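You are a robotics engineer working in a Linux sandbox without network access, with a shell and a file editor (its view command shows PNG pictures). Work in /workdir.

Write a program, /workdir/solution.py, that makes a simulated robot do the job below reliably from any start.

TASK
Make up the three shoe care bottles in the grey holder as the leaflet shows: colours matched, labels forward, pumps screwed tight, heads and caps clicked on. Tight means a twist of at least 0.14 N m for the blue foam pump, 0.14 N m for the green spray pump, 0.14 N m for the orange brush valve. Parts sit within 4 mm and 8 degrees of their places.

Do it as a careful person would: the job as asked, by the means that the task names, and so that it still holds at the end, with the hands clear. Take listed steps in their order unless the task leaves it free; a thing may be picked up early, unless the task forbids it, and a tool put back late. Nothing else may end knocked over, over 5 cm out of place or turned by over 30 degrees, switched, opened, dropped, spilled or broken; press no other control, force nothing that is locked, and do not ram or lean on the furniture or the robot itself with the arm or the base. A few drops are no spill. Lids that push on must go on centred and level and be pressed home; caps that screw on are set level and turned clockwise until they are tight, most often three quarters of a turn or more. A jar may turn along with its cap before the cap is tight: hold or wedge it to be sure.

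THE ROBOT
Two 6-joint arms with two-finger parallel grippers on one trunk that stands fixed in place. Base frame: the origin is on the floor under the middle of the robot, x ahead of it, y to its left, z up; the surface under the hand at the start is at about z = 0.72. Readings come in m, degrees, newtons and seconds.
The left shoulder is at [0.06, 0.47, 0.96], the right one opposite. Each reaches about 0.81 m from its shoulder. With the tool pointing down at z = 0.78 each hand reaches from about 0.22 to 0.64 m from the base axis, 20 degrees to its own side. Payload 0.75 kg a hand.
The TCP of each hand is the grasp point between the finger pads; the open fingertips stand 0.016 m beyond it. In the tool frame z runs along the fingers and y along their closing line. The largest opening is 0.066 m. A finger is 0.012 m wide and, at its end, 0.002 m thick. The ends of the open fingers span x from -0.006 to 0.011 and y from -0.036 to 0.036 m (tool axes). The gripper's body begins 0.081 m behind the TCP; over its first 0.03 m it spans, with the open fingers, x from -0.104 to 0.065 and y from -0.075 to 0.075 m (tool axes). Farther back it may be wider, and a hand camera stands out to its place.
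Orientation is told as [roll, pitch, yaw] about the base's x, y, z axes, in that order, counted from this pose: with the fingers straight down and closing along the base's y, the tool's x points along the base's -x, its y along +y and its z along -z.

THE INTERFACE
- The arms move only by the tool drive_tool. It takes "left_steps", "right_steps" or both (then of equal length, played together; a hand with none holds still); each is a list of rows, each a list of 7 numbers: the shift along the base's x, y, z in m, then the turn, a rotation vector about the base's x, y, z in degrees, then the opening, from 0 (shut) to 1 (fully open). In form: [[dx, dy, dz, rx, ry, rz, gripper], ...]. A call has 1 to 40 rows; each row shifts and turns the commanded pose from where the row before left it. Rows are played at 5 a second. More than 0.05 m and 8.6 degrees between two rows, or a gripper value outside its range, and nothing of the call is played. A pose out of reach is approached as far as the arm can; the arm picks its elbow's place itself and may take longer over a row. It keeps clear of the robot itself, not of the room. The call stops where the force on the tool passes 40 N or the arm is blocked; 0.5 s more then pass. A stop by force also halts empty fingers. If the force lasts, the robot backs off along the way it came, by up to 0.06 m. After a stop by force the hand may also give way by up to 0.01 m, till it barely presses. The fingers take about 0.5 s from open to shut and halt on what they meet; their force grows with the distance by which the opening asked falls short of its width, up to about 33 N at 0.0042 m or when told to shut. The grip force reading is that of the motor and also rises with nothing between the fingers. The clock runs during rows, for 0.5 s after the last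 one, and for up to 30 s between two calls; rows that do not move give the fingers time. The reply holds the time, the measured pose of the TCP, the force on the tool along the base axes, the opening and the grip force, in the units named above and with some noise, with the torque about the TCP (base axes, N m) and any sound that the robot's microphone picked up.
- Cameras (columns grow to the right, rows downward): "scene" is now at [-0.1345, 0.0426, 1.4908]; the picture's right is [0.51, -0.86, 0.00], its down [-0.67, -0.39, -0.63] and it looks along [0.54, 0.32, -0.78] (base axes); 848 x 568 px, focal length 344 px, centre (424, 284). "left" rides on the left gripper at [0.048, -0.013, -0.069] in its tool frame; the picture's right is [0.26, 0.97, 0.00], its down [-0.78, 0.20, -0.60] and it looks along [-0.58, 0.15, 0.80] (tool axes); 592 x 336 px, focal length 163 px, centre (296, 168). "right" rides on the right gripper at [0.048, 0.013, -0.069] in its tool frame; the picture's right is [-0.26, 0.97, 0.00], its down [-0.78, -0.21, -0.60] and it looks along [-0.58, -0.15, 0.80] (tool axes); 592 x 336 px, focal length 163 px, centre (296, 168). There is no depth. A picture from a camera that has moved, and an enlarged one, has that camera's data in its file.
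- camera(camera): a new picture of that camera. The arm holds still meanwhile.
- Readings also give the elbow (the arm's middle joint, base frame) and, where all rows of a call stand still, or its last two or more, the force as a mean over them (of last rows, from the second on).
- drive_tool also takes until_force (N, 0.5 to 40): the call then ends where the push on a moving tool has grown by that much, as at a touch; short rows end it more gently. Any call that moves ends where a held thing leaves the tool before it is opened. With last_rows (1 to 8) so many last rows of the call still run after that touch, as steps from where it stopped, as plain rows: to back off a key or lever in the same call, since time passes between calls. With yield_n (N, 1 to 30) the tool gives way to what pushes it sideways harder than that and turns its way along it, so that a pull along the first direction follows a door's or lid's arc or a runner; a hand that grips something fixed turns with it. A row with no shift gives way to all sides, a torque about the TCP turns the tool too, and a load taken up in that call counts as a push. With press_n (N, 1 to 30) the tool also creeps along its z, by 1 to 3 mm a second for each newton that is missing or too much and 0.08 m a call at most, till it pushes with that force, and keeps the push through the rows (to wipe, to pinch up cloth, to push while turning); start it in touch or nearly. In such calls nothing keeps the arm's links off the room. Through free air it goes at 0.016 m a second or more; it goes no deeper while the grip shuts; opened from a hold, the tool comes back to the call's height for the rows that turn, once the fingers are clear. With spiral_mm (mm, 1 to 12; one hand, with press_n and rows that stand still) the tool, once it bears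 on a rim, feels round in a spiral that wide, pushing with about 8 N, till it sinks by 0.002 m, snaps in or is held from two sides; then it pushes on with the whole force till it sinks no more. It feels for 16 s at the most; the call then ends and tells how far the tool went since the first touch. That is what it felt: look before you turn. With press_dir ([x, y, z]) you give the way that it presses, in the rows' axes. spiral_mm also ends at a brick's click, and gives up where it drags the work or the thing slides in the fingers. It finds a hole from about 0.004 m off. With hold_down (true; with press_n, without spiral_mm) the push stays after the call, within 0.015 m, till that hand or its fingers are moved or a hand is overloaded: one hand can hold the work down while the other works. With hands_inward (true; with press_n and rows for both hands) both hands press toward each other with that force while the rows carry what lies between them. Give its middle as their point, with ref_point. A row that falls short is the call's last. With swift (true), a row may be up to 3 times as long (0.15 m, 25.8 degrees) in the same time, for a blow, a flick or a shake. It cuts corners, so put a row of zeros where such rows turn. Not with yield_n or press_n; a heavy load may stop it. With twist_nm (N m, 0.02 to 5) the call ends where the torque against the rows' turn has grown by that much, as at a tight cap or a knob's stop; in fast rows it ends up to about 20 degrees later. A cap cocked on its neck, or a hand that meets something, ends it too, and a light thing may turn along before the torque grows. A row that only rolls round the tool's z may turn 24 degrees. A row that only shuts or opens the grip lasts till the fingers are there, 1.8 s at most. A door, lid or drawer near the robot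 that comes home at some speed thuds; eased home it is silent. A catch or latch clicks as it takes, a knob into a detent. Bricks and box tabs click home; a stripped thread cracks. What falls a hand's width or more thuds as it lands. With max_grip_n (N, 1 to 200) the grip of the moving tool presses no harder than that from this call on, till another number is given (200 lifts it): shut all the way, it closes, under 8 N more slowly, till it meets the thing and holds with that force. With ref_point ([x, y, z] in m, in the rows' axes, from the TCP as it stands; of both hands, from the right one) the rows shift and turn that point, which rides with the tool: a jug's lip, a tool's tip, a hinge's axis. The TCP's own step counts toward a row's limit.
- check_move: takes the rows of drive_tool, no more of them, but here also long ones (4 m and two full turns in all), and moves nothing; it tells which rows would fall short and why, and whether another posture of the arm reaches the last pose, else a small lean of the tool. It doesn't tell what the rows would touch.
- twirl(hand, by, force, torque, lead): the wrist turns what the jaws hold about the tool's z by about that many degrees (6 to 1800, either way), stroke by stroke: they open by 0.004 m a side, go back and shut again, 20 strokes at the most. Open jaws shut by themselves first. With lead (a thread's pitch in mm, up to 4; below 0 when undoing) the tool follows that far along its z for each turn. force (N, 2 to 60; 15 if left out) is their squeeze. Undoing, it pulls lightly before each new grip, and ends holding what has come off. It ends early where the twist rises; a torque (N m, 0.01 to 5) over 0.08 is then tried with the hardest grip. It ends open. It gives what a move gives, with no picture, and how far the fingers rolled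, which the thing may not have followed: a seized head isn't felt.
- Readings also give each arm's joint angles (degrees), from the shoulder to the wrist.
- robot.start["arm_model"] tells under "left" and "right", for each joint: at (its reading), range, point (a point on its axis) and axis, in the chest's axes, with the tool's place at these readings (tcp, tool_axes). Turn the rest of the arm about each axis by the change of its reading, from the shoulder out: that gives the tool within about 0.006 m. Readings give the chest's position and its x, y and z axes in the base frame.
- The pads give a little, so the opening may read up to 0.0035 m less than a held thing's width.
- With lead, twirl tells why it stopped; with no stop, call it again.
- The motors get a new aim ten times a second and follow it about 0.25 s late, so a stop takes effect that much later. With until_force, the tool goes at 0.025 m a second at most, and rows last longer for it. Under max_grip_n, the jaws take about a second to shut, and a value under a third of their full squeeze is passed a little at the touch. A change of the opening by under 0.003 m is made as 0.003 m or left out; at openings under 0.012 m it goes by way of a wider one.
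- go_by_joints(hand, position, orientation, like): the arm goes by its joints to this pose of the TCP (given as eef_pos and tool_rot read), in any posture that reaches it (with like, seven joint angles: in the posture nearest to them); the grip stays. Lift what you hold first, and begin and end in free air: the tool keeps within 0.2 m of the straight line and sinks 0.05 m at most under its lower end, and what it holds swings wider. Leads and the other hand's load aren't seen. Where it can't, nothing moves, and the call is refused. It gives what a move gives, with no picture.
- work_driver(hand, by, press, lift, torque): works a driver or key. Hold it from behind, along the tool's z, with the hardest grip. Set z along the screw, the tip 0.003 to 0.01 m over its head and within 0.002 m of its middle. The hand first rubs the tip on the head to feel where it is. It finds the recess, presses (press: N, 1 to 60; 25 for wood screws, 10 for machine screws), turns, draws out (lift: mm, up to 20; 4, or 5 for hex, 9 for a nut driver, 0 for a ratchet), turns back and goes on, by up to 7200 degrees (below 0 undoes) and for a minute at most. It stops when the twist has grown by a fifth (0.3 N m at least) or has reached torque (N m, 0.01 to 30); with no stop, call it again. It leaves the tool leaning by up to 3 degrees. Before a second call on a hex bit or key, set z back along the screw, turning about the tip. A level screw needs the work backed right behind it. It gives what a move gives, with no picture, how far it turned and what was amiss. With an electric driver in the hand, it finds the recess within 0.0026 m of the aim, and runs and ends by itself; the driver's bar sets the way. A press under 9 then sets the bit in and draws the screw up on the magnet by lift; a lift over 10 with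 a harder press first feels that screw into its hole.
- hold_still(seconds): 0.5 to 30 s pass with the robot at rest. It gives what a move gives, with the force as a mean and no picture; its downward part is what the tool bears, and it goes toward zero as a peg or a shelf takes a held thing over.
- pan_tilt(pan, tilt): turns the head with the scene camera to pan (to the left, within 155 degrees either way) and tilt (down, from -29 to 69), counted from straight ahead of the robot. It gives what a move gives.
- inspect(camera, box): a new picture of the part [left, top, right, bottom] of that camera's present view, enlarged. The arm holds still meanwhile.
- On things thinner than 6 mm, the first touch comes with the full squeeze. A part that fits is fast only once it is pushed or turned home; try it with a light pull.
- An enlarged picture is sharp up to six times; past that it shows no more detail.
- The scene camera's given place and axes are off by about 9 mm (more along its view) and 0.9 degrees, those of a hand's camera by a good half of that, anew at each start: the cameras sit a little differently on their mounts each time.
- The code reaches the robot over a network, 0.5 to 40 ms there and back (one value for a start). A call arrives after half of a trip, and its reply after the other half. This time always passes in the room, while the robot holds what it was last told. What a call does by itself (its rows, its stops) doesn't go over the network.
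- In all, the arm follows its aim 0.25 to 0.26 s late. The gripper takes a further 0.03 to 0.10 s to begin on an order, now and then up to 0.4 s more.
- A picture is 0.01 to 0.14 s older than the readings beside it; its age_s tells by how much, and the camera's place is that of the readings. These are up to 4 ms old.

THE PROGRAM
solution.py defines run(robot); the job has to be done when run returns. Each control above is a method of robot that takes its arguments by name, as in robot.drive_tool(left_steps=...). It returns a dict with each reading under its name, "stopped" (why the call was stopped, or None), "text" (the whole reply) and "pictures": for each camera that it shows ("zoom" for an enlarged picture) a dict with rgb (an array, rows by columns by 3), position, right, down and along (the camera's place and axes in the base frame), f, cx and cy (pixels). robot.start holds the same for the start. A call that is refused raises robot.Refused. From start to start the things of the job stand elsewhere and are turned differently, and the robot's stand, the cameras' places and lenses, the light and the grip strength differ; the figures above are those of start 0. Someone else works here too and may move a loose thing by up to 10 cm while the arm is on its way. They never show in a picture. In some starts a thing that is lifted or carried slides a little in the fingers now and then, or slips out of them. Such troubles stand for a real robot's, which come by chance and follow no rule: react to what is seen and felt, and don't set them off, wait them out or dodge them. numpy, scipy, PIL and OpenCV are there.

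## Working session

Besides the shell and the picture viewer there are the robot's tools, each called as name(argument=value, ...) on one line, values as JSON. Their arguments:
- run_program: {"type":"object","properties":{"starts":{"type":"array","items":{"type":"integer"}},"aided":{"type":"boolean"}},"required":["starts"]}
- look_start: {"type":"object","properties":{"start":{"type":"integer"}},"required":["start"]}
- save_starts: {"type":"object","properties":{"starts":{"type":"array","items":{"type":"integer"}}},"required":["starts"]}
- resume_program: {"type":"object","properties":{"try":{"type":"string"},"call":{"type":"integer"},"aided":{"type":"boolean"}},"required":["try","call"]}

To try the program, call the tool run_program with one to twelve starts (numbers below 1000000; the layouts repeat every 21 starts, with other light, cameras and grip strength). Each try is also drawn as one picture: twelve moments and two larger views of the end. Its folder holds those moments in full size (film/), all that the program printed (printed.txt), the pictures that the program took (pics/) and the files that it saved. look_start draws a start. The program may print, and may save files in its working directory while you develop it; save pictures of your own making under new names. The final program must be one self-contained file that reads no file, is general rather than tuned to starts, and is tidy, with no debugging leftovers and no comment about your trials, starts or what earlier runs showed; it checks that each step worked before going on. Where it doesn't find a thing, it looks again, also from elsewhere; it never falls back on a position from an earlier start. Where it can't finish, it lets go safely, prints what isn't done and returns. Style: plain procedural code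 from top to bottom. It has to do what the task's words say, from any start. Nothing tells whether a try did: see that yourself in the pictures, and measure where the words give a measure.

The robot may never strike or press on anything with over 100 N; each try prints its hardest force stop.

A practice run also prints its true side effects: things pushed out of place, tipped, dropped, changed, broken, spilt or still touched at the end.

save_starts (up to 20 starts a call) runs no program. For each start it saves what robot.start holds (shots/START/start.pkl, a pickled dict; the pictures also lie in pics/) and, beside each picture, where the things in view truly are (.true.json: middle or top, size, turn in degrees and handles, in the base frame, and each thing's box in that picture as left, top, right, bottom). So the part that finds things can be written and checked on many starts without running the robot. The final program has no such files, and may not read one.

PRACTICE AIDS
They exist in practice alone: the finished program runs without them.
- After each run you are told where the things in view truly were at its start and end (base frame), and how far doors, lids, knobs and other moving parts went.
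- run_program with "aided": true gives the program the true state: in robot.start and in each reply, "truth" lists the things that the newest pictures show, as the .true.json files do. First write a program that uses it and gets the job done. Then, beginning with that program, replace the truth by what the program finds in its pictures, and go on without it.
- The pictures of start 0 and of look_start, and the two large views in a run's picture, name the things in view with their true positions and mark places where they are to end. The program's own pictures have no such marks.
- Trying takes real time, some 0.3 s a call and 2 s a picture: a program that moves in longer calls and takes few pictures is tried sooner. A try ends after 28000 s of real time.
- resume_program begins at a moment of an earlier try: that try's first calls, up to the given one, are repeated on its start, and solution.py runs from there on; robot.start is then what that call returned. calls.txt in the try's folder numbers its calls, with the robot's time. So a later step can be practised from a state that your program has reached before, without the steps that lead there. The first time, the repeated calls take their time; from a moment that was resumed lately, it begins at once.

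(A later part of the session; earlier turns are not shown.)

```bash
cd /workdir && cat src/f_plan.py src/g_move.py
```

```text
# ---------------------------------------------------------------- clearance

PAD = np.array([3.2, 0, 12]) * MM
FAR = 20 * MM
GAP = 3.5 * MM
BACK_OFF = 0.065

# What else stands at the bench, in the holder's axes (mm): cloth, tray, tin, tub, the dryer with its
# handle and plug, and the things along the walls.
BENCH = [((54, -104, 0), (300, 152, 3.5)), ((-160, 276, 0), (34, 474, 23)), ((152, -250, 0), (232, -170, 27)),
         ((105, 190, 0), (280, 315, 64)), ((55, -800, 10), (420, -303, 330)), ((85, -800, 320), (420, -290, 600)),
         ((22, -334, 57), (55, -321, 71)), ((22, -334, 189), (55, -321, 203)), ((108, -303, 0), (160, -282, 45)),
         ((55, 345, 0), (240, 490, 45)), ((260, -290, 0), (500, 520, 240)), ((-200, 490, 0), (500, 800, 110))]
BENCH_DRUMS = [(102, -180, (0, 26, 38)), (22, -327.3, (57, 203, 6.5))]


def bench(holder):
    bodies = [thing("bench", pose=holder.pose, solids=[block(low, high)]) for low, high in BENCH]
    return bodies + [thing("bench", pose=holder.pose @ frame((x * MM, y * MM, 0)), solids=[drum(*size)])
                     for x, y, size in BENCH_DRUMS]


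def skin(solids, spacing):
    """Points spread over the faces of some solids, and twice as closely along their edges."""
    points = []
    for piece in solids:
        hull = ConvexHull(piece.points)
        for triangle, normal, others in zip(piece.points[hull.simplices], hull.equations[:, :3], hull.neighbors):
            count = int(4 * np.linalg.norm(np.ptp(triangle, axis=0)) / spacing) + 1
            shares = np.array([(i, j, count - i - j) for i in range(count + 1) for j in range(count + 1 - i)])
            on_edge = np.any((shares == 0) & (hull.equations[others, :3] @ normal < 0.9), axis=1)
            points.append(np.c_[shares / count @ triangle, np.where(np.any(shares == count, axis=1), 0, 2 - on_edge)])
    points = np.vstack(points)
    points = points[np.argsort(points[:, 3], kind="stable")]
    cells = np.round(points[:, :3] / spacing * np.where(points[:, 3:] < 2, 2, 1))
    return points[np.unique(np.c_[cells, points[:, 3] < 2], axis=0, return_index=True)[1], :3]


def hand_skin(side):
    """Points on a shut hand, how each moves as it opens, and the margin that each is to keep."""
    end, knuckle, *rest = hand_shape(side, 0)[2:]
    finger = np.vstack([end.points, skin([end], 7 * MM), skin([knuckle], 11 * MM)])
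    rest = np.vstack([skin(rest[:3], 15 * MM), skin(rest[3:4], 11 * MM), skin(rest[4:], 25 * MM)])
    points = np.vstack([finger, finger * (1, -1, 1), rest])
    slide = np.outer(np.repeat([0.5, -0.5, 0], [len(finger), len(finger), len(rest)]), (0, 1, 0))
    return Record(points=points, slide=slide, margins=np.interp(points[:, 2], (-0.15, -0.07, 0.016), (4 * MM, 2.5 * MM, 0.3 * MM)))


def obstacles(cell, *but):
    return [body for body in placed(cell) + cell.bench if body not in but]


def clearance(points, bodies, margins=0.0, floor=TABLE_Z):
    """For each set of points, how far it keeps from the table and the bodies, up to FAR."""
    flat = points.reshape(-1, 3)
    least = flat[:, 2] - floor
    reach = FAR + np.max(margins)
    if len(flat):
        columns = flat.T.copy()
        low, high = columns.min(1), columns.max(1)
    for body in bodies if len(flat) else []:
        extent = carry(body.pose, hull_points(body))
        start, end = extent.min(0) - reach, extent.max(0) + reach
        if np.any(start > high) or np.any(end < low):
            continue
        near = np.flatnonzero((columns[2] < end[2]) & (columns[1] > start[1]) & (columns[1] < end[1]))
        near = near[(columns[0, near] > start[0]) & (columns[0, near] < end[0])]
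        local = carry(inverse(body.pose), flat[near])
        for piece in body.solids:
            least[near] = np.minimum(least[near], (piece.planes[:, :3] @ local.T + piece.planes[:, 3:]).max(0))
    return np.minimum((least.reshape(points.shape[:-1]) - margins).min(-1), FAR)


def hand_clearance(arm, tools, openings, bodies, floor=TABLE_Z, caution=1.0):
    openings, hand = np.broadcast_to(openings, len(tools)), arm.skin
    return np.concatenate([clearance(carry(tools[k:k + 100], hand.points + openings[k:k + 100, None, None] * hand.slide),
                                     bodies, caution * hand.margins, floor) for k in range(0, len(tools) or 1, 100)])


def snag(part, shifts, bodies):
    """How far the shifts would drive a part into the bodies, beyond what it touches already."""
    points = carry(part.pose, part.skin)
    depths = np.zeros(len(shifts))
    for body in bodies:
        rooms = clearance(points + np.vstack([np.zeros(3), shifts])[:, None], [body], floor=0)
        depths = np.maximum(depths, min(rooms[0], 0) - rooms[1:])
    return depths


def posture_room(arm, q):
    """How far the joints are from their stops, and the hand's cameras from the forearm (an angle)."""
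    chain = links(arm, q)
    cameras = carry(chain.tool, np.array([(-111, 0, -130), (-74, 0, -145), (66, 0, -95)]) * MM) - chain.places[..., 3:4, :]
    return np.minimum(joint_room(q), angle_between(cameras, -chain.axes[..., 3:4, :]).min(-1) - 22 * DEG)


# ---------------------------------------------------------------- choosing grips
# A hold is the tool's pose in a part's own axes. A part that cannot go straight to its seat is
# put down at a free spot on the table and taken afresh from there.

SEAT_HEIGHT = dict(bottle=5.7 * MM, pump=89 * MM, head=28.3 * MM, cap=18.3 * MM)
PARENT = dict(pump="bottle", head="pump", cap="pump")
RISE = dict(bottle=0.05, pump=0.09, head=0.03, cap=0.045)
RELAY_COST = 2.5

# Where the pads may take a part: height on its axis and width (mm), cost, and whether it can be fitted so.
GRIP_PLACES = dict(bottle=[(56, 42, 0, True), (72, 42, 0.6, True)],
                   pump=[(9.5, 35.2, 0, True), (-10, 12.8, 1.5, False), (-32, 4.4, 3, False)],
                   head=[(9, 20.6, 0, True)], cap=[(26, 34.4, 0, True)])

# Where it may be pinched in a tight place: range of heights and width (mm), the angle by which the
# closing line is turned towards the axis, how much more or less that may be, and the room (mm) forfeited.
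PINCH_PLACES = dict(bottle=[(92, 98, 23.4, 0, 3, 0)], head=[(5, 15, 20.6, 0, 25, 0)], cap=[(14, 36, 34.4, 0, 25, 0)],
                    pump=[(3, 15, 35.2, 0, 15, 0), (-12, -5, 12.8, 0, 15, 0.5), (-58, -25, 4.4, 0, 15, 1),
                          (13, 13, 26, 90, 10, 1.2), (31, 37, 6, 0, 15, 1.5)])


def part_named(cell, kind, colour):
    return next(part for part in cell.parts if (part.kind, part.colour) == (kind, colour))


def parent_of(cell, part):
    return part_named(cell, PARENT[part.kind], part.colour) if part.kind in PARENT else cell.holder


def seat_of(cell, part, above=0.0):
    """Where a part is to end, or a height above that."""
    parent = parent_of(cell, part)
    base = parent.pose if parent.fitted or parent is cell.holder else seat_of(cell, parent)
    across = 0.075 * (1 - COLOURS.index(part.colour)) if part.kind == "bottle" else 0
    return base @ frame((0, across, SEAT_HEIGHT[part.kind] + above))


def fixtures(cell):
    return [body for body in obstacles(cell) if body.fitted or not body.colour]


def stacks_to_come(cell, part):
    """Stand-ins for what will be in the holder by the time that this part is fitted."""
    kinds = KINDS[:KINDS.index(part.kind) + 1]
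    return [Record(pose=seat_of(cell, other), solids=other.solids) for other in cell.parts
            if other.kind in kinds and other is not part and not other.fitted]


def grips_of(part, arm):
    """The usual holds on a part, by grip and by the headings round it that are alike."""
    faces, turns = (range(0, 360, 90), [0]) if part.kind == "bottle" else ([0], range(0, 360, 15))
    rows = [(height * MM, width * MM, cost + 0.8 * (lean < 0), fits, lean * DEG, face * DEG)
            for height, width, cost, fits in GRIP_PLACES[part.kind] for lean in range(-140, 141, 10) for face in faces]
    height, width, cost, fits, lean, face = map(np.array, zip(*rows))
    holds = tool_pose(np.outer(height, UP)[:, None], face[:, None] + np.array(turns) * DEG, lean[:, None]) @ frame(-PAD)
    keep = hand_clearance(arm, holds[:, 0], width + 2 * GAP, [thing(part.kind, part.colour, frame())], -1) > 1.5 * MM
    return Record(holds=holds[keep], width=width[keep], cost=cost[keep], fits=fits[keep])


def gripped(part, in_hand):
    """A part's pose in the hand, once the closing fingers have centred it and turned it square."""
    axis, height = in_hand[:3, 2], carry(inverse(in_hand), PAD)[2]
    lengthwise = abs(axis[1]) > 0.7
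    centre = carry(in_hand, UP * (13 * MM if lengthwise else height))
    square = swing(axis, axis * ((0, 1, 0) if lengthwise else (1, 0, 1)))
    if part.kind == "bottle" and height < 87 * MM:
        face = square @ in_hand[:3, np.abs(in_hand[1, :2]).argmin()]
        square = swing(face, face * (1, 0, 1)) @ square
    return motion(np.r_[0, -centre[1], 0, turn_vector(square)], centre) @ in_hand


def hold_costs(arm, grips, pose, rise, bodies=None, wanted=True):
    """What it costs to come in, take a part at this pose and lift it (or the reverse), by grip and heading.

    Without bodies only the arm's reach counts.
    """
    tools = pose @ grips.holds
    q = joints_to_reach(arm, np.stack([tools, tools @ frame((0, 0, -BACK_OFF)), shifted(tools, rise * UP)]))
    room = np.where(np.abs(q - q[0]).max((0, -1)) < 40 * DEG, posture_room(arm, q).min(0), -1)
    slope = np.abs(tools[..., 2, 1])
    costs = 1.5 * np.exp(-room.clip(0) / (6 * DEG)) + 0.8 * (1 + tools[..., 2, 2]) + 3 * slope ** 2 + grips.cost[:, None]
    alive = np.nonzero((room > 2.5 * DEG) & (tools[..., 2, 2] < 0.1) & (slope < 0.75) & np.reshape(wanted, (-1, 1)))
    least = np.full(len(alive[0]), FAR)
    for back, lift in ((0, 0), (1, 0), (0.25, 0), (0.6, 0), (0, 0.3), (0, 1)) if bodies is not None else ():
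        moved = shifted(tools[alive] @ frame((0, 0, -back * BACK_OFF)), lift * rise * UP)
        openings = grips.width[alive[0]] + (0 if lift else 2 * GAP)
        least = np.minimum(least, hand_clearance(arm, moved, openings, bodies, TABLE_Z - 1.5 * MM) - 3 * MM * back)
        alive, least = tuple(index[least > 0] for index in alive), least[least > 0]
    result = np.full(costs.shape, np.inf)
    result[alive] = costs[alive] + 2.5 * np.exp(-least / (2.5 * MM))
    return result


def lift_for(part, bodies):
    """How far a part has to be lifted to come free; 0 if something is over it."""
    heights = np.arange(1, 11) * 0.01
    free = (clearance(carry(part.pose, part.skin) + np.outer(heights, UP)[:, None], bodies) > 0) & (heights > 0.035)
    count = free.argmax() + 1 if free.any() else 4
    return heights[count - 1] if snag(part, np.outer(heights[:count], UP), bodies).max() < 3 * MM else 0


def pick_costs(cell, part, bodies):
    """The costs of the usual holds on a part where it lies; holds like those that failed cost more."""
    lift = lift_for(part, bodies)
    costs = np.array([hold_costs(arm, part.grips, part.pose, lift, bodies, lift > 0) for arm in cell.arms])
    return costs + 2.0 * likeness(part.pose @ part.grips.holds, part.failed)


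def likeness(tools, others):
    """For each tool pose, roughly how many of the others are like it."""
    return sum(np.exp(-np.sum(((tools - other)[..., :3, :] * (3, 3, 3, 70)) ** 2, axis=(-1, -2))) for other in others)


def best_hold(cell, grips, start, end, pose):
    """The plan with the cheapest arm and grip that serve at both ends, given the hold costs there."""
    total = start.min(2) + end.min(2)
    arm, grip = np.unravel_index(total.argmin(), total.shape)
    return Record(cost=total[arm, grip], arm=cell.arms[arm], hold=grips.holds[grip, start[arm, grip].argmin()],
                  width=grips.width[grip], way=-UP, lift=None, final=False,
                  pose=pose, tool=pose @ grips.holds[grip, end[arm, grip].argmin()])


def free_spots(cell, part, bodies):
    """Poses on the open table in which a part could be put down, by spot and turn, and a cost for each."""
    spots = carry(cell.holder.pose, np.mgrid[-0.175:0:0.025, -0.46:0.25:0.025, 0:1].reshape(3, -1).T)
    if part.kind == "pump" or part.pose[2, 2] < -0.7:
        axes = about(2, np.arange(0, 360, 30) * DEG) @ about(1, np.pi / 2)
    else:
        axes = about(2, np.arange(0, 360, 15 if part.kind == "bottle" else 360) * DEG)
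    centre = part.solids[0].middle
    poses = frame(spots[:, None] + ((centre - hull_points(part)) @ axes[0, 2]).max() * UP - axes @ centre, axes)
    room = clearance(spots[:, None] + np.vstack([ring(0.008, 0.04, 16), ring(0.008, 0.02, 8)]), bodies, floor=0)[:, None]
    tail = carry(poses, np.outer((0.6, 1), UP) * hull_points(part)[:, 2].min())
    clear = (room > -8 * MM) & (clearance(tail, bodies, floor=0) > 12 * MM)
    return poses, np.where(clear, 1 - room / FAR, np.inf)


def plan_relay(cell, part, grips, start, end, bodies, best):
    """A plan, if there is a better one than the best so far, that takes a part to a free spot.

    start has the costs of the grips where the part lies, end those of its usual grips at its seat.
    """
    poses, costs = free_spots(cell, part, bodies)
    spots = poses[:, 0, :3, 3]
    distances = np.array([np.linalg.norm(spots[:, :2] - arm.shoulder[:2], axis=1) for arm in cell.arms])
    strain = (np.maximum(distances - 0.48, 0) / 0.1) ** 2 + (np.maximum(0.27 - distances, 0) / 0.04) ** 2
    merit = costs.min(1) + 0.5 * np.linalg.norm(spots - core(part), axis=1)
    merit += sum((strain + np.minimum(each.min((1, 2)), 50)[:, None]).min(0) for each in (start, end))
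    options = []
    for _ in range(6):
        spot = merit.argmin()
        merit[np.linalg.norm(spots - spots[spot], axis=1) < 0.06] = np.inf
        options += [(poses[spot, k], costs[spot, k]) for k in np.flatnonzero(np.isfinite(costs[spot]))]

    def by_way_of(pose, cost, around):
        down, up = (np.array([hold_costs(arm, these, pose, 0.04, around, np.isfinite(each).any(1))
                              for arm, each in zip(cell.arms, other_end)]) for these, other_end in ((grips, start), (part.grips, end)))
        plan = best_hold(cell, grips, start, down, pose)
        plan.cost += cost + RELAY_COST + min(best_hold(cell, part.grips, up, end, pose).cost, 20)
        return plan

    bounds = [by_way_of(*option, None).cost for option in options]
    for tried, k in enumerate(np.argsort(bounds)[:24]):
        if bounds[k] + 0.7 < best.cost and (tried < 8 or best.cost > 20):
            best = min(best, by_way_of(*options[k], bodies), key=lambda plan: plan.cost)
    return best


def seat_costs(cell, part, bodies):
    return np.array([hold_costs(arm, part.grips, seat_of(cell, part), RISE[part.kind], bodies, part.grips.fits) for arm in cell.arms])


def plan_move(cell, part, bodies, due, keep_clear):
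    """How to take a part by a usual grip, to its seat if it is due and else to a free spot."""
    start, best = pick_costs(cell, part, bodies), Record(cost=np.inf)
    if not np.isfinite(start).any():
< truncated lines 275-388 >
        return move or plan
    pinch, wish = best_pinch(cell, part, bodies), None
    if pinch.merit < 4 * MM:
        wish = best_pinch(cell, part, fixed)
        move = wish.merit > pinch.merit + 1 * MM and clear_for(wish)
    log("PINCH", part.name, round(pinch.merit / MM, 1), wish and round(wish.merit / MM, 1))  #DBG
    if not move and pinch.merit > -3 * MM:
        plan = min(plan, plan_pinch(cell, part, pinch, keep_clear), key=lambda each: each.cost)
        plan.part = part
    return move or (plan if np.isfinite(plan.cost) else None)


def hemmed_in(cell, part):
    """Whether a part lies over the holder, or would be hard to take once the holder fills."""
    to_come = stacks_to_come(cell, part)
    room = clearance(carry(part.pose, part.skin)[None], to_come, 0.1, 0)[0] + 0.1
    if room < 8 * MM or room > 0.11:
        return room < 8 * MM
    now, later = (pick_costs(cell, part, fixtures(cell) + more).min() for more in ([], to_come))
    return later > now + 1.5 or (later > 4 and room < 0.07)


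def next_move(cell):
    """The plan for the next move: parts that the bottles would hem in first, then the leaflet's steps in order."""
    loose = [part for part in cell.parts if not part.fitted]
    due = [part for part in loose if part.kind == loose[0].kind]
    early = [part for part in loose if part not in due and part.troubles < 4 and hemmed_in(cell, part)]
    for part in early + sorted(due, key=lambda part: part.troubles):
        plan = plan_for(cell, part, part in due)
        if plan:
            return plan
    raise Trouble("there is no way to take the " + due[0].name)


# ---------------------------------------------------------------- choosing paths

def raised(arm, q, angle):
    """The joints with the hand lifted from the shoulder, and still pointing the same way."""
    tool, stiff = links(arm, q).tool, q - angle * (np.arange(6) == 1)
    lifted = joints_for(arm, frame(links(arm, stiff).places[3] + tool[:3, 2] * HAND_LENGTH, tool[:3, :3]))
    return np.clip(lifted, JOINT_LOW, JOINT_HIGH) if np.abs(lifted - q).max() < 50 * DEG else stiff


def through(arm, nodes, fine):
    """Joint angles along straight lines through the nodes: close enough to check, or spaced as rows."""
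    nodes = np.array(nodes)
    marks = np.r_[0, np.cumsum(np.abs(np.diff(nodes, axis=0) * (1, 1.4, 1, 0.45, 0.6, 0.3)).max(1) + 1e-6)]
    pace = (2.4 if arm.load is not None else 3.4) * DEG
    shares = np.linspace(0, 1, int(marks[-1] / DEG) + 2) if fine else eased(int(marks[-1] / pace) + 3)
    path = np.array([np.interp(shares * marks[-1], marks, joint) for joint in nodes.T]).T
    if arm.load is not None and arm.load.kind == "bottle" and arm.load.pose[2, 2] > 0.9:
        path[:-1] = keep_upright(arm, path[:-1])
    return path


def keep_upright(arm, path):
    """The path with the hand turned about the wrist so that its load stands plumb."""
    tools = true_tool(arm, path)
    tilts = Rotation.from_rotvec(np.cross((tools @ arm.in_hand)[:, :3, 2], UP)).as_matrix()
    return joints_to_reach(arm, frame(carry(tools, (0, 0, -HAND_LENGTH)), tilts @ tools[:, :3, :3]) @ frame((0, 0, HAND_LENGTH)))


def path_rooms(arm, path, opening, bodies):
    """The clearance of hand, load and forearm at each point of a path, and how far the hand has come there."""
    chain, tools = links(arm, path + arm.state[ZEROS]), true_tool(arm, path)
    forearm = np.linspace(chain.places[:, 2], chain.places[:, 3], 8, axis=1)
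    rooms = np.minimum(hand_clearance(arm, tools, opening, bodies), clearance(forearm, bodies, 0.04))
    if arm.load is not None:
        rooms = np.minimum(rooms, clearance(carry(tools @ arm.in_hand, arm.load.skin), bodies))
    steps = np.linalg.norm(np.diff(tools[:, :3, 3], axis=0), axis=1) + 0.1 * np.abs(np.diff(path, axis=0)).max(1)
    return rooms, np.r_[0, np.cumsum(steps)]


def ways_out(arm, q, opening, bodies):
    """Short lists of nodes that lead from q into the open, the roomiest first."""
    tool, ways = links(arm, q).tool, []
    sideways = about(2, np.arange(8) * np.pi / 4)[:, :, 0]
    for direction in [-tool[:3, 2], UP, *sideways, *unit(sideways + UP)]:
        for length in (0.03, 0.08):
            node = joints_for(arm, shifted(tool, direction * length))
            if np.abs(node - q).max() < 40 * DEG and posture_room(arm, node) > 0:
                rooms, gone = path_rooms(arm, through(arm, [q, node], True), opening, bodies)
                ways.append((rooms[-1] + 3 * min(rooms.min() - rooms[0], 0) + 0.002 * direction[2], node))
    ways.sort(key=lambda way: -way[0])
    return [[node, raised(arm, node, angle * DEG)] for _, node in ways[:3] for angle in (8, 22)]


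def plan_path(cell, arm, goal, opening, persist=True):
    """A clear path of joint angles to the goal, which keeps a held bottle upright. None if there is none."""
    other = other_arm(cell, arm)
    bodies = obstacles(cell, arm.load) + [hand_body(other, 20)] + limb_bodies(other)
    angles = (19, 30) if any(part.pose is None for part in cell.parts) else (0, 5, 11, 19, 30)
    pairs = sorted(itertools.product(angles, repeat=2), key=lambda pair: max(pair) + sum(pair))

    def routes():
        for first, last in pairs:
            yield [raised(arm, arm.q, first * DEG), raised(arm, goal, last * DEG)]
        if persist:
            outs, ins = ([[raised(arm, q, 15 * DEG)]] + ways_out(arm, q, opening, bodies) for q in (arm.q, goal))
            for between in ([], [rest_joints(arm)]):
                yield from (out + between + back[::-1] for out in outs for back in ins)

    best, best_merit = None, -2 * MM
    for route in routes():
        path, fine = (through(arm, [arm.q, *route, goal], each) for each in (False, True))
        posture = posture_room(arm, fine)
        if np.abs(np.diff(np.vstack([arm.q, path]), axis=0)).max() > 25 * DEG or posture.min() < min(posture[0], posture[-1], 0) - DEG:
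            continue
        rooms, gone = path_rooms(arm, fine, opening, bodies)
        wanted = np.minimum(0.9 * FAR, np.minimum(rooms[0] + 0.15 * gone, rooms[-1] + 0.15 * (gone[-1] - gone))) - 1 * MM
        if np.all(rooms >= wanted):
            return path
        merit = (rooms - np.minimum(wanted, 3 * MM)).min() + 0.05 * (rooms - wanted).min()
        best, best_merit = (path, merit) if merit > best_merit else (best, best_merit)
    return best if persist else None


def rest_joints(arm):
    return joints_for(arm, tool_pose((0.28, 0.5 * arm.side, 1.03)))


# ---------------------------------------------------------------- getting about and surveying

def travel(cell, arm, goal, opening=None, alone=True):
    """Takes an arm to joint angles by a clear path; alone, it first sends the other arm out of its way."""
    if alone and np.abs(other_arm(cell, arm).q - rest_joints(other_arm(cell, arm))).max() > 6 * DEG:
        retire(cell, other_arm(cell, arm))
    opening = arm.opening if opening is None else opening
    for _ in range(3):
        miss = twist_between(links(arm, arm.q).tool, links(arm, goal).tool)
        if np.linalg.norm(miss[:3]) < 12 * MM and np.linalg.norm(miss[3:]) < 4 * DEG and opening == arm.opening:
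            return
        path = plan_path(cell, arm, goal, arm.width if arm.load is not None else opening)
        if path is None:
            raise Trouble("no clear path")
        arm.opening = opening
        stopped = follow(cell, arm, path)
        if stopped and stopped != FELL_SHORT:
            raise Trouble(stopped)
    raise Trouble(FELL_SHORT)


def retire(cell, arm):
    travel(cell, arm, rest_joints(arm), alone=False)


def bench_views(cell):
    """Enlarged views from the head of all the places where parts may be."""
    return [take_view(cell, None, carry(cell.holder.pose, corners((x, y, 0.035), (0.11, 0.16, 0.035))))
            for x in (-0.14, 0.06) for y in (0.26, -0.02, -0.3)]


def viewpoint(cell, points, normals):
    """The arm and joint angles, well above everything, from which a hand's camera sees most of the points."""
    options, bodies = [], obstacles(cell)
    for arm in cell.arms:
        draw, count = cell.random.uniform, 3000
        places = points[cell.random.integers(len(points), size=count)] * (1, 1, 0) + draw((-0.2, -0.2, 0.87), (0.15, 0.2, 0.95), (count, 3))
        tools = tool_pose(places, draw(-np.pi, np.pi, count), draw(0, 50 * DEG, count), draw(-np.pi, np.pi, count))
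        q = joints_to_reach(arm, tools)
        cameras = tools @ true_mount(arm)
        local = carry(inverse(cameras), points)
        sights = cameras[:, None, :3, 3] - points
        framed = np.all(np.abs(local[..., :2]) * arm.lens.f < 0.42 * arm.lens.size * local[..., 2:], axis=-1)
        worth = framed * np.clip(np.sum(sights * normals, -1) / np.sum(sights ** 2, -1) - 1, 0, 1.5)
        toll = 0.03 * np.abs(q - arm.q).max(1) + 0.1 * (np.abs(arm.q - rest_joints(arm)).max() < 6 * DEG)
        order = np.argsort(-worth.sum(1) * (1 - toll) * (posture_room(arm, q) > 6 * DEG))[:60]
        order = order[(posture_room(arm, q[order]) > 6 * DEG) & (hand_clearance(arm, tools[order], FULL_OPENING, bodies, 0.825) > 0.9 * FAR)]
        for k in order[:20]:
            lens = Record(**{**vars(arm.lens), "pose": cameras[k], "screens": [finger_body(tools[k], FULL_OPENING)]})
            options.append((worth[k] @ clear_sight(lens, points, bodies) * (1 - toll[k]), arm, q[k]))
    if not options:
        raise Trouble("no place to look from")
    return max(options, key=lambda option: option[0])[1:]


def look_from_above(cell, points, normals):
    """Views of the points from a hand, brought to a good place for it."""
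    arm, goal = viewpoint(cell, points, normals)
    travel(cell, arm, goal, FULL_OPENING)
    views = [take_view(cell, arm)]
    seen = clear_sight(views[0], points, obstacles(cell))
    if seen.any():
        views.append(take_view(cell, arm, np.vstack([corners(point, 0.03) for point in points[seen]])))
    return views if refine(cell, views) else []


def calibrate_arm(cell, arm):
    """Measures where the hand and its camera truly are, from views of the bench."""
    y = arm.side * np.clip(arm.side * cell.holder.pose[1, 3] + 0.12, 0.1, 0.4)
    poses = [tool_pose((0.33, y, 0.97), -0.3 * arm.side, 0.1), tool_pose((0.38, y - 0.06 * arm.side, 0.93), -0.9 * arm.side, 0.4),
             tool_pose((0.3, y, 0.93), 0.3 * arm.side, 0.2), tool_pose((0.36, y + 0.08 * arm.side, 0.95), -0.6 * arm.side, 0.3)]
    mounted, fitted = False, 0
    for pose in poses:
        travel(cell, arm, joints_to_reach(arm, pose), FULL_OPENING)
        view = take_view(cell, arm)
        if not mounted:
            mounted = calibrate_mount(arm, view)
            view.pose = arm.tool @ true_mount(arm)
        fitted += mounted and refine(cell, [view])
        if fitted == 2:
            return
    raise Trouble(f"the {arm.name} hand's camera could not be calibrated")


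def search_for(cell, parts, views):
    """Looks for the parts in the views, then with the hands wherever the table has not been seen."""
    table = carry(cell.holder.pose, np.mgrid[-0.21:0.14:0.02, -0.44:0.28:0.02, 0.012:1].reshape(3, -1).T)
    table = table[clearance(table[:, None], [cell.holder, cell.rack] + cell.bench, floor=0) > 5 * MM]
    unseen = table
    for attempt in range(12):
        for part in parts:
            if part.pose is None:
                find(cell, part, views, fallen=part.upset or attempt > 5)
        if all(part.pose is not None for part in parts):
            return
        for view in views:
            unseen = unseen[~clear_sight(view, unseen, obstacles(cell)) | (np.linalg.norm(unseen - view.pose[:3, 3], axis=1) > (0.35 if view.arm else 2))]
        unseen = unseen if len(unseen) > 2 else table
        views = look_from_above(cell, unseen, UP)
    raise Trouble("not found: " + ", ".join(part.name for part in parts if part.pose is None))


def read_labels(cell, views):
    """Turns each bottle's pose so that its -x face is the labelled one, looking round them as needed."""
    counts = {bottle: np.zeros((4, 2)) for bottle in cell.parts if bottle.kind == "bottle" and not bottle.labelled}
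    for _ in range(8):
        points, normals = [], []
        for bottle in list(counts):
            counts[bottle] += sum(label_evidence(bottle, view, obstacles(cell, bottle)) for view in views)
            seen, white = counts[bottle].T
            labelled, bare = (white >= 6) & (white > 0.6 * seen), (seen >= 10) & (white < 0.15 * seen)
            log("label", bottle.name, counts[bottle].astype(int).tolist())  #DBG
            if labelled.sum() == 1 or bare.sum() == 3:
                face = labelled.argmax() if labelled.sum() == 1 else bare.argmin()
                bottle.pose, bottle.labelled = bottle.pose @ frame(axes=about(2, face * np.pi / 2)), True
                del counts[bottle]
                continue
            for face in bottle.pose @ frame(axes=about(2, np.flatnonzero(~bare | bare.all()) * np.pi / 2)):
                points += list(carry(face, np.array([(-22, -8, 25), (-22, 8, 25), (-22, 0, 70)]) * MM))
                normals += [-face[:3, 0]] * 3
        if not counts:
            return
        views = look_from_above(cell, np.array(points), np.array(normals))
    raise Trouble("the labels could not be made out")


def survey(cell):
    """Finds the holder and the parts, and calibrates the cameras and arms against them."""
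    for arm in cell.arms:
        goal = rest_joints(arm)
        follow(cell, arm, arm.q + np.outer(eased(int(np.abs(goal - arm.q).max() / (3.5 * DEG)) + 3), goal - arm.q))
    for pan in (6, 18, -8):
        cell.robot.pan_tilt(pan=pan, tilt=52)
        picture = cell.robot.camera(camera="scene")["pictures"]["scene"]
        cell.lens = lens_of(picture)
        if find_holder(cell, view_from(cell, None, picture)):
            views = bench_views(cell)
            if calibrate_scene(cell, views):
                break
    else:
        raise Trouble("the holder was not found")
    cell.bench = bench(cell.holder)
    for part in sorted(cell.parts, key=lambda part: ("bottle", "cap", "pump", "head").index(part.kind)):
        find(cell, part, views)
    refine(cell, views)
    for arm in cell.arms[::-1]:
        calibrate_arm(cell, arm)
    search_for(cell, cell.parts, views)
    read_labels(cell, views)


def make_cell(robot):
    robot = Spy(robot)  #DBG
    arms = [make_arm(robot.start, "left", 1), make_arm(robot.start, "right", -1)]
    parts = [thing(kind, colour) for kind in KINDS for colour in COLOURS]
    for arm in arms:
        arm.skin = hand_skin(arm.side)
    for part in parts:
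        part.grips, part.skin = grips_of(part, arms[0]), skin(part.solids, 5 * MM)
        part.failed, part.troubles, part.labelled, part.upset, part.on_thread = [], 0, False, False, False
    cell = Record(robot=robot, arms=arms, holder=thing("holder"), rack=thing("rack"), bench=[], parts=parts,
                  snapped=False, random=np.random.default_rng(0))
    take_readings(cell, robot.start)
    return cell
```

```bash
cd /workdir && sed -n 268,392p src/f_plan.py
```

```text
    return np.array([hold_costs(arm, part.grips, seat_of(cell, part), RISE[part.kind], bodies, part.grips.fits) for arm in cell.arms])


def plan_move(cell, part, bodies, due, keep_clear):
    """How to take a part by a usual grip, to its seat if it is due and else to a free spot."""
    start, best = pick_costs(cell, part, bodies), Record(cost=np.inf)
    if not np.isfinite(start).any():
        return best
    to_come = stacks_to_come(cell, part)
    end = seat_costs(cell, part, bodies if due else fixtures(cell) + to_come)
    if due:
        best = best_hold(cell, part.grips, start, end, seat_of(cell, part))
        best.final = True
        if best.cost < RELAY_COST + start.min() + end.min() + 1.5 or not np.isfinite(end).any():
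            return best
    return plan_relay(cell, part, part.grips, start, end, obstacles(cell, part) + to_come + keep_clear, best)


def pinches(place, genes):
    """The holds, openings and ways out that rows of numbers from 0 to 1 stand for, and a toll for odd ones."""
    low, high, width, across, most_skew, forfeit = place
    spread = 2 * genes.T - 1
    height, skew, lean = low + genes[:, 0] * (high - low), spread[1] * most_skew, spread[2] * (45 if across else 180)
    pads = PAD + np.c_[2.7 * spread[3], 0 * skew, 2.3 * spread[4]] * MM
    holds = frame(np.outer(height * MM, UP), about(2, spread[5] * 2 * np.pi) @ about(0, (across + skew) * DEG))
    holds = holds @ tool_pose(12.5 * MM * UP * bool(across), np.pi * (spread[9] > 0), lean * DEG) @ frame(-pads)
    ways = unit(np.c_[spread[6], 0.4 * spread[7], -np.ones(len(genes))])
    toll = forfeit + 0.6 * spread[1] ** 2 + 0.25 * (spread[3] ** 2 + spread[4] ** 2) + 0.2 * (spread[6] ** 2 + spread[7] ** 2)
    return holds, (width / np.cos(skew * DEG) + 3 + 12 * genes[:, 8]) * MM, ways, toll * MM


def pinch_merits(arm, part, place, genes, bodies, to_beat):
    """How much room each pinch has on its way in and out, less its tolls."""
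    holds, openings, ways, toll = pinches(place, genes)
    tools = part.pose @ holds
    outs = np.einsum("nij,nj->ni", tools[:, :3, :3], ways)
    q = joints_to_reach(arm, np.stack([tools, shifted(tools, outs * BACK_OFF)]))
    reach = np.where(np.abs(q[1] - q[0]).max(1) < 40 * DEG, posture_room(arm, q).min(0), -1)
    room = np.where((reach > 1.5 * DEG) & (outs[:, 2] > 0.2) & (tools[:, 2, 2] < 0.1), 7 * MM, -1.0)
    toll = toll + 2 * MM * np.exp(-reach.clip(0) / (2 * DEG)) + 1.5 * MM * likeness(tools, part.failed)
    for back in (0, 0.065, 0.015, 0.03, 0.006, 0.046):
        k = np.flatnonzero(room - toll > to_beat)
        moved = shifted(tools[k], outs[k] * back)
        room[k] = np.minimum(room[k], hand_clearance(arm, moved, openings[k], bodies, TABLE_Z - 3 * MM, 0.15) - 0.03 * back)
        if back < 0.04:
            room[k] = np.minimum(room[k], 2 * hand_clearance(arm, moved, openings[k], [part], 0, 0) - 2 * MM)
    k = np.flatnonzero(room - toll > to_beat)
    depths = snag(part, np.vstack([outs[k] * back for back in (0.015, 0.035, 0.065)]), bodies).reshape(3, -1).max(0)
    return room - toll - np.bincount(k, 2 * np.maximum(depths - 0.7 * MM, 0), len(room))


def best_pinch(cell, part, bodies):
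    """Breeds pinches, for each arm and each place on a part, and returns the one with the most room."""
    best = Record(merit=-1.0)
    near = [body for body in bodies if np.linalg.norm(np.clip(core(part), *np.percentile(
        carry(body.pose, hull_points(body)), (0, 100), axis=0)) - core(part)) < 0.3]
    for place, arm in itertools.product(PINCH_PLACES[part.kind], cell.arms):
        if best.merit > (6 - place[5]) * MM:
            continue
        genes = cell.random.uniform(size=(5000, 10))
        merits = pinch_merits(arm, part, place, genes, near, -0.02)
        for scale in 0.24 * 0.86 ** np.arange(18):
            order = np.argsort(-merits)[:25]
            if merits[order[0]] < max(best.merit, -0.004) - 0.08 * scale:
                break
            young = np.repeat(genes[order], 12, axis=0)
            young = np.clip(young + cell.random.normal(size=young.shape) * scale * (1, 1, 0.17, 1, 1, 0.13, 1, 1, 1, 0.3), 0, 1)
            genes = np.vstack([genes[order], young])
            merits = np.r_[merits[order], pinch_merits(arm, part, place, young, near, max(merits[order[-1]], -0.02))]
        if merits.max() > best.merit:
            holds, _, ways, _ = pinches(place, genes[merits.argmax(), None])
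            best = Record(merit=merits.max(), arm=arm, hold=holds[0], way=ways[0], width=place[2] * MM)
    return best


def plan_set_down(cell, part, arm, in_hand, width, keep_clear=()):
    """How to take a part, held like this, to a free spot."""
    holds = frame(axes=about(2, np.arange(0, 360, 360 if part.kind == "bottle" else 15) * DEG)) @ inverse(in_hand)
    grips = Record(holds=holds[None], width=np.array([width]), cost=np.zeros(1))
    start = np.array([np.full((1, len(holds)), 0 if each is arm else np.inf) for each in cell.arms])
    to_come = stacks_to_come(cell, part)
    end = seat_costs(cell, part, fixtures(cell) + to_come)
    return plan_relay(cell, part, grips, start, end, obstacles(cell, part) + to_come + list(keep_clear), Record(cost=np.inf))


def plan_pinch(cell, part, pinch, keep_clear):
    """How to draw a part out of a tight place by a pinch, and take it to a free spot."""
    plan = plan_set_down(cell, part, pinch.arm, gripped(part, inverse(pinch.hold)), pinch.width, keep_clear)
    plan.hold, plan.way, plan.lift = pinch.hold, pinch.way, (part.pose @ pinch.hold)[:3, :3] @ pinch.way * BACK_OFF
    return plan


def swept_hands(part, plan):
    """The hand at the places where a plan needs room, as bodies."""
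    solids = hand_shape(plan.arm.side, plan.width + 2 * GAP, 4)
    tools = [part.pose @ plan.hold @ frame(plan.way * back) for back in (0, 0.03, BACK_OFF)]
    tools += [plan.tool @ frame((0, 0, -back)) for back in (0, 0.03, BACK_OFF)] if getattr(plan, "final", False) else []
    lifted = [Record(pose=shifted(part.pose, height * UP), solids=part.solids) for height in (0.01, 0.025)]
    return [Record(pose=tool, solids=solids) for tool in tools] + lifted


def plan_for(cell, part, due, waiting=(), keep_clear=()):
    """The next move towards taking a part, as a plan: its own, or that of a loose part in its way. None if there is none."""
    bodies, fixed, keep_clear = obstacles(cell, part), fixtures(cell), list(keep_clear)
    plan = plan_move(cell, part, bodies, due, keep_clear)
    plan.part = part
    if plan.cost < 12:
        return plan

    def clear_for(wish):
        swept = swept_hands(part, wish)
        rooms = {other: clearance(carry(other.pose, other.skin)[None], swept, floor=0)[0]
                 for other in bodies if other not in fixed and other not in waiting}
        for other in sorted(rooms, key=rooms.get) if len(waiting) < 2 else []:
            move = rooms[other] < 2 * MM and plan_for(cell, other, False, [*waiting, part], keep_clear + swept)
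            if move:
                return move

    wish = plan_move(cell, part, fixed, due, keep_clear)
    move = wish.cost < min(plan.cost - 2, 20) and clear_for(wish)
    if move or plan.cost < 20:
        return move or plan
    pinch, wish = best_pinch(cell, part, bodies), None
    if pinch.merit < 4 * MM:
        wish = best_pinch(cell, part, fixed)
```

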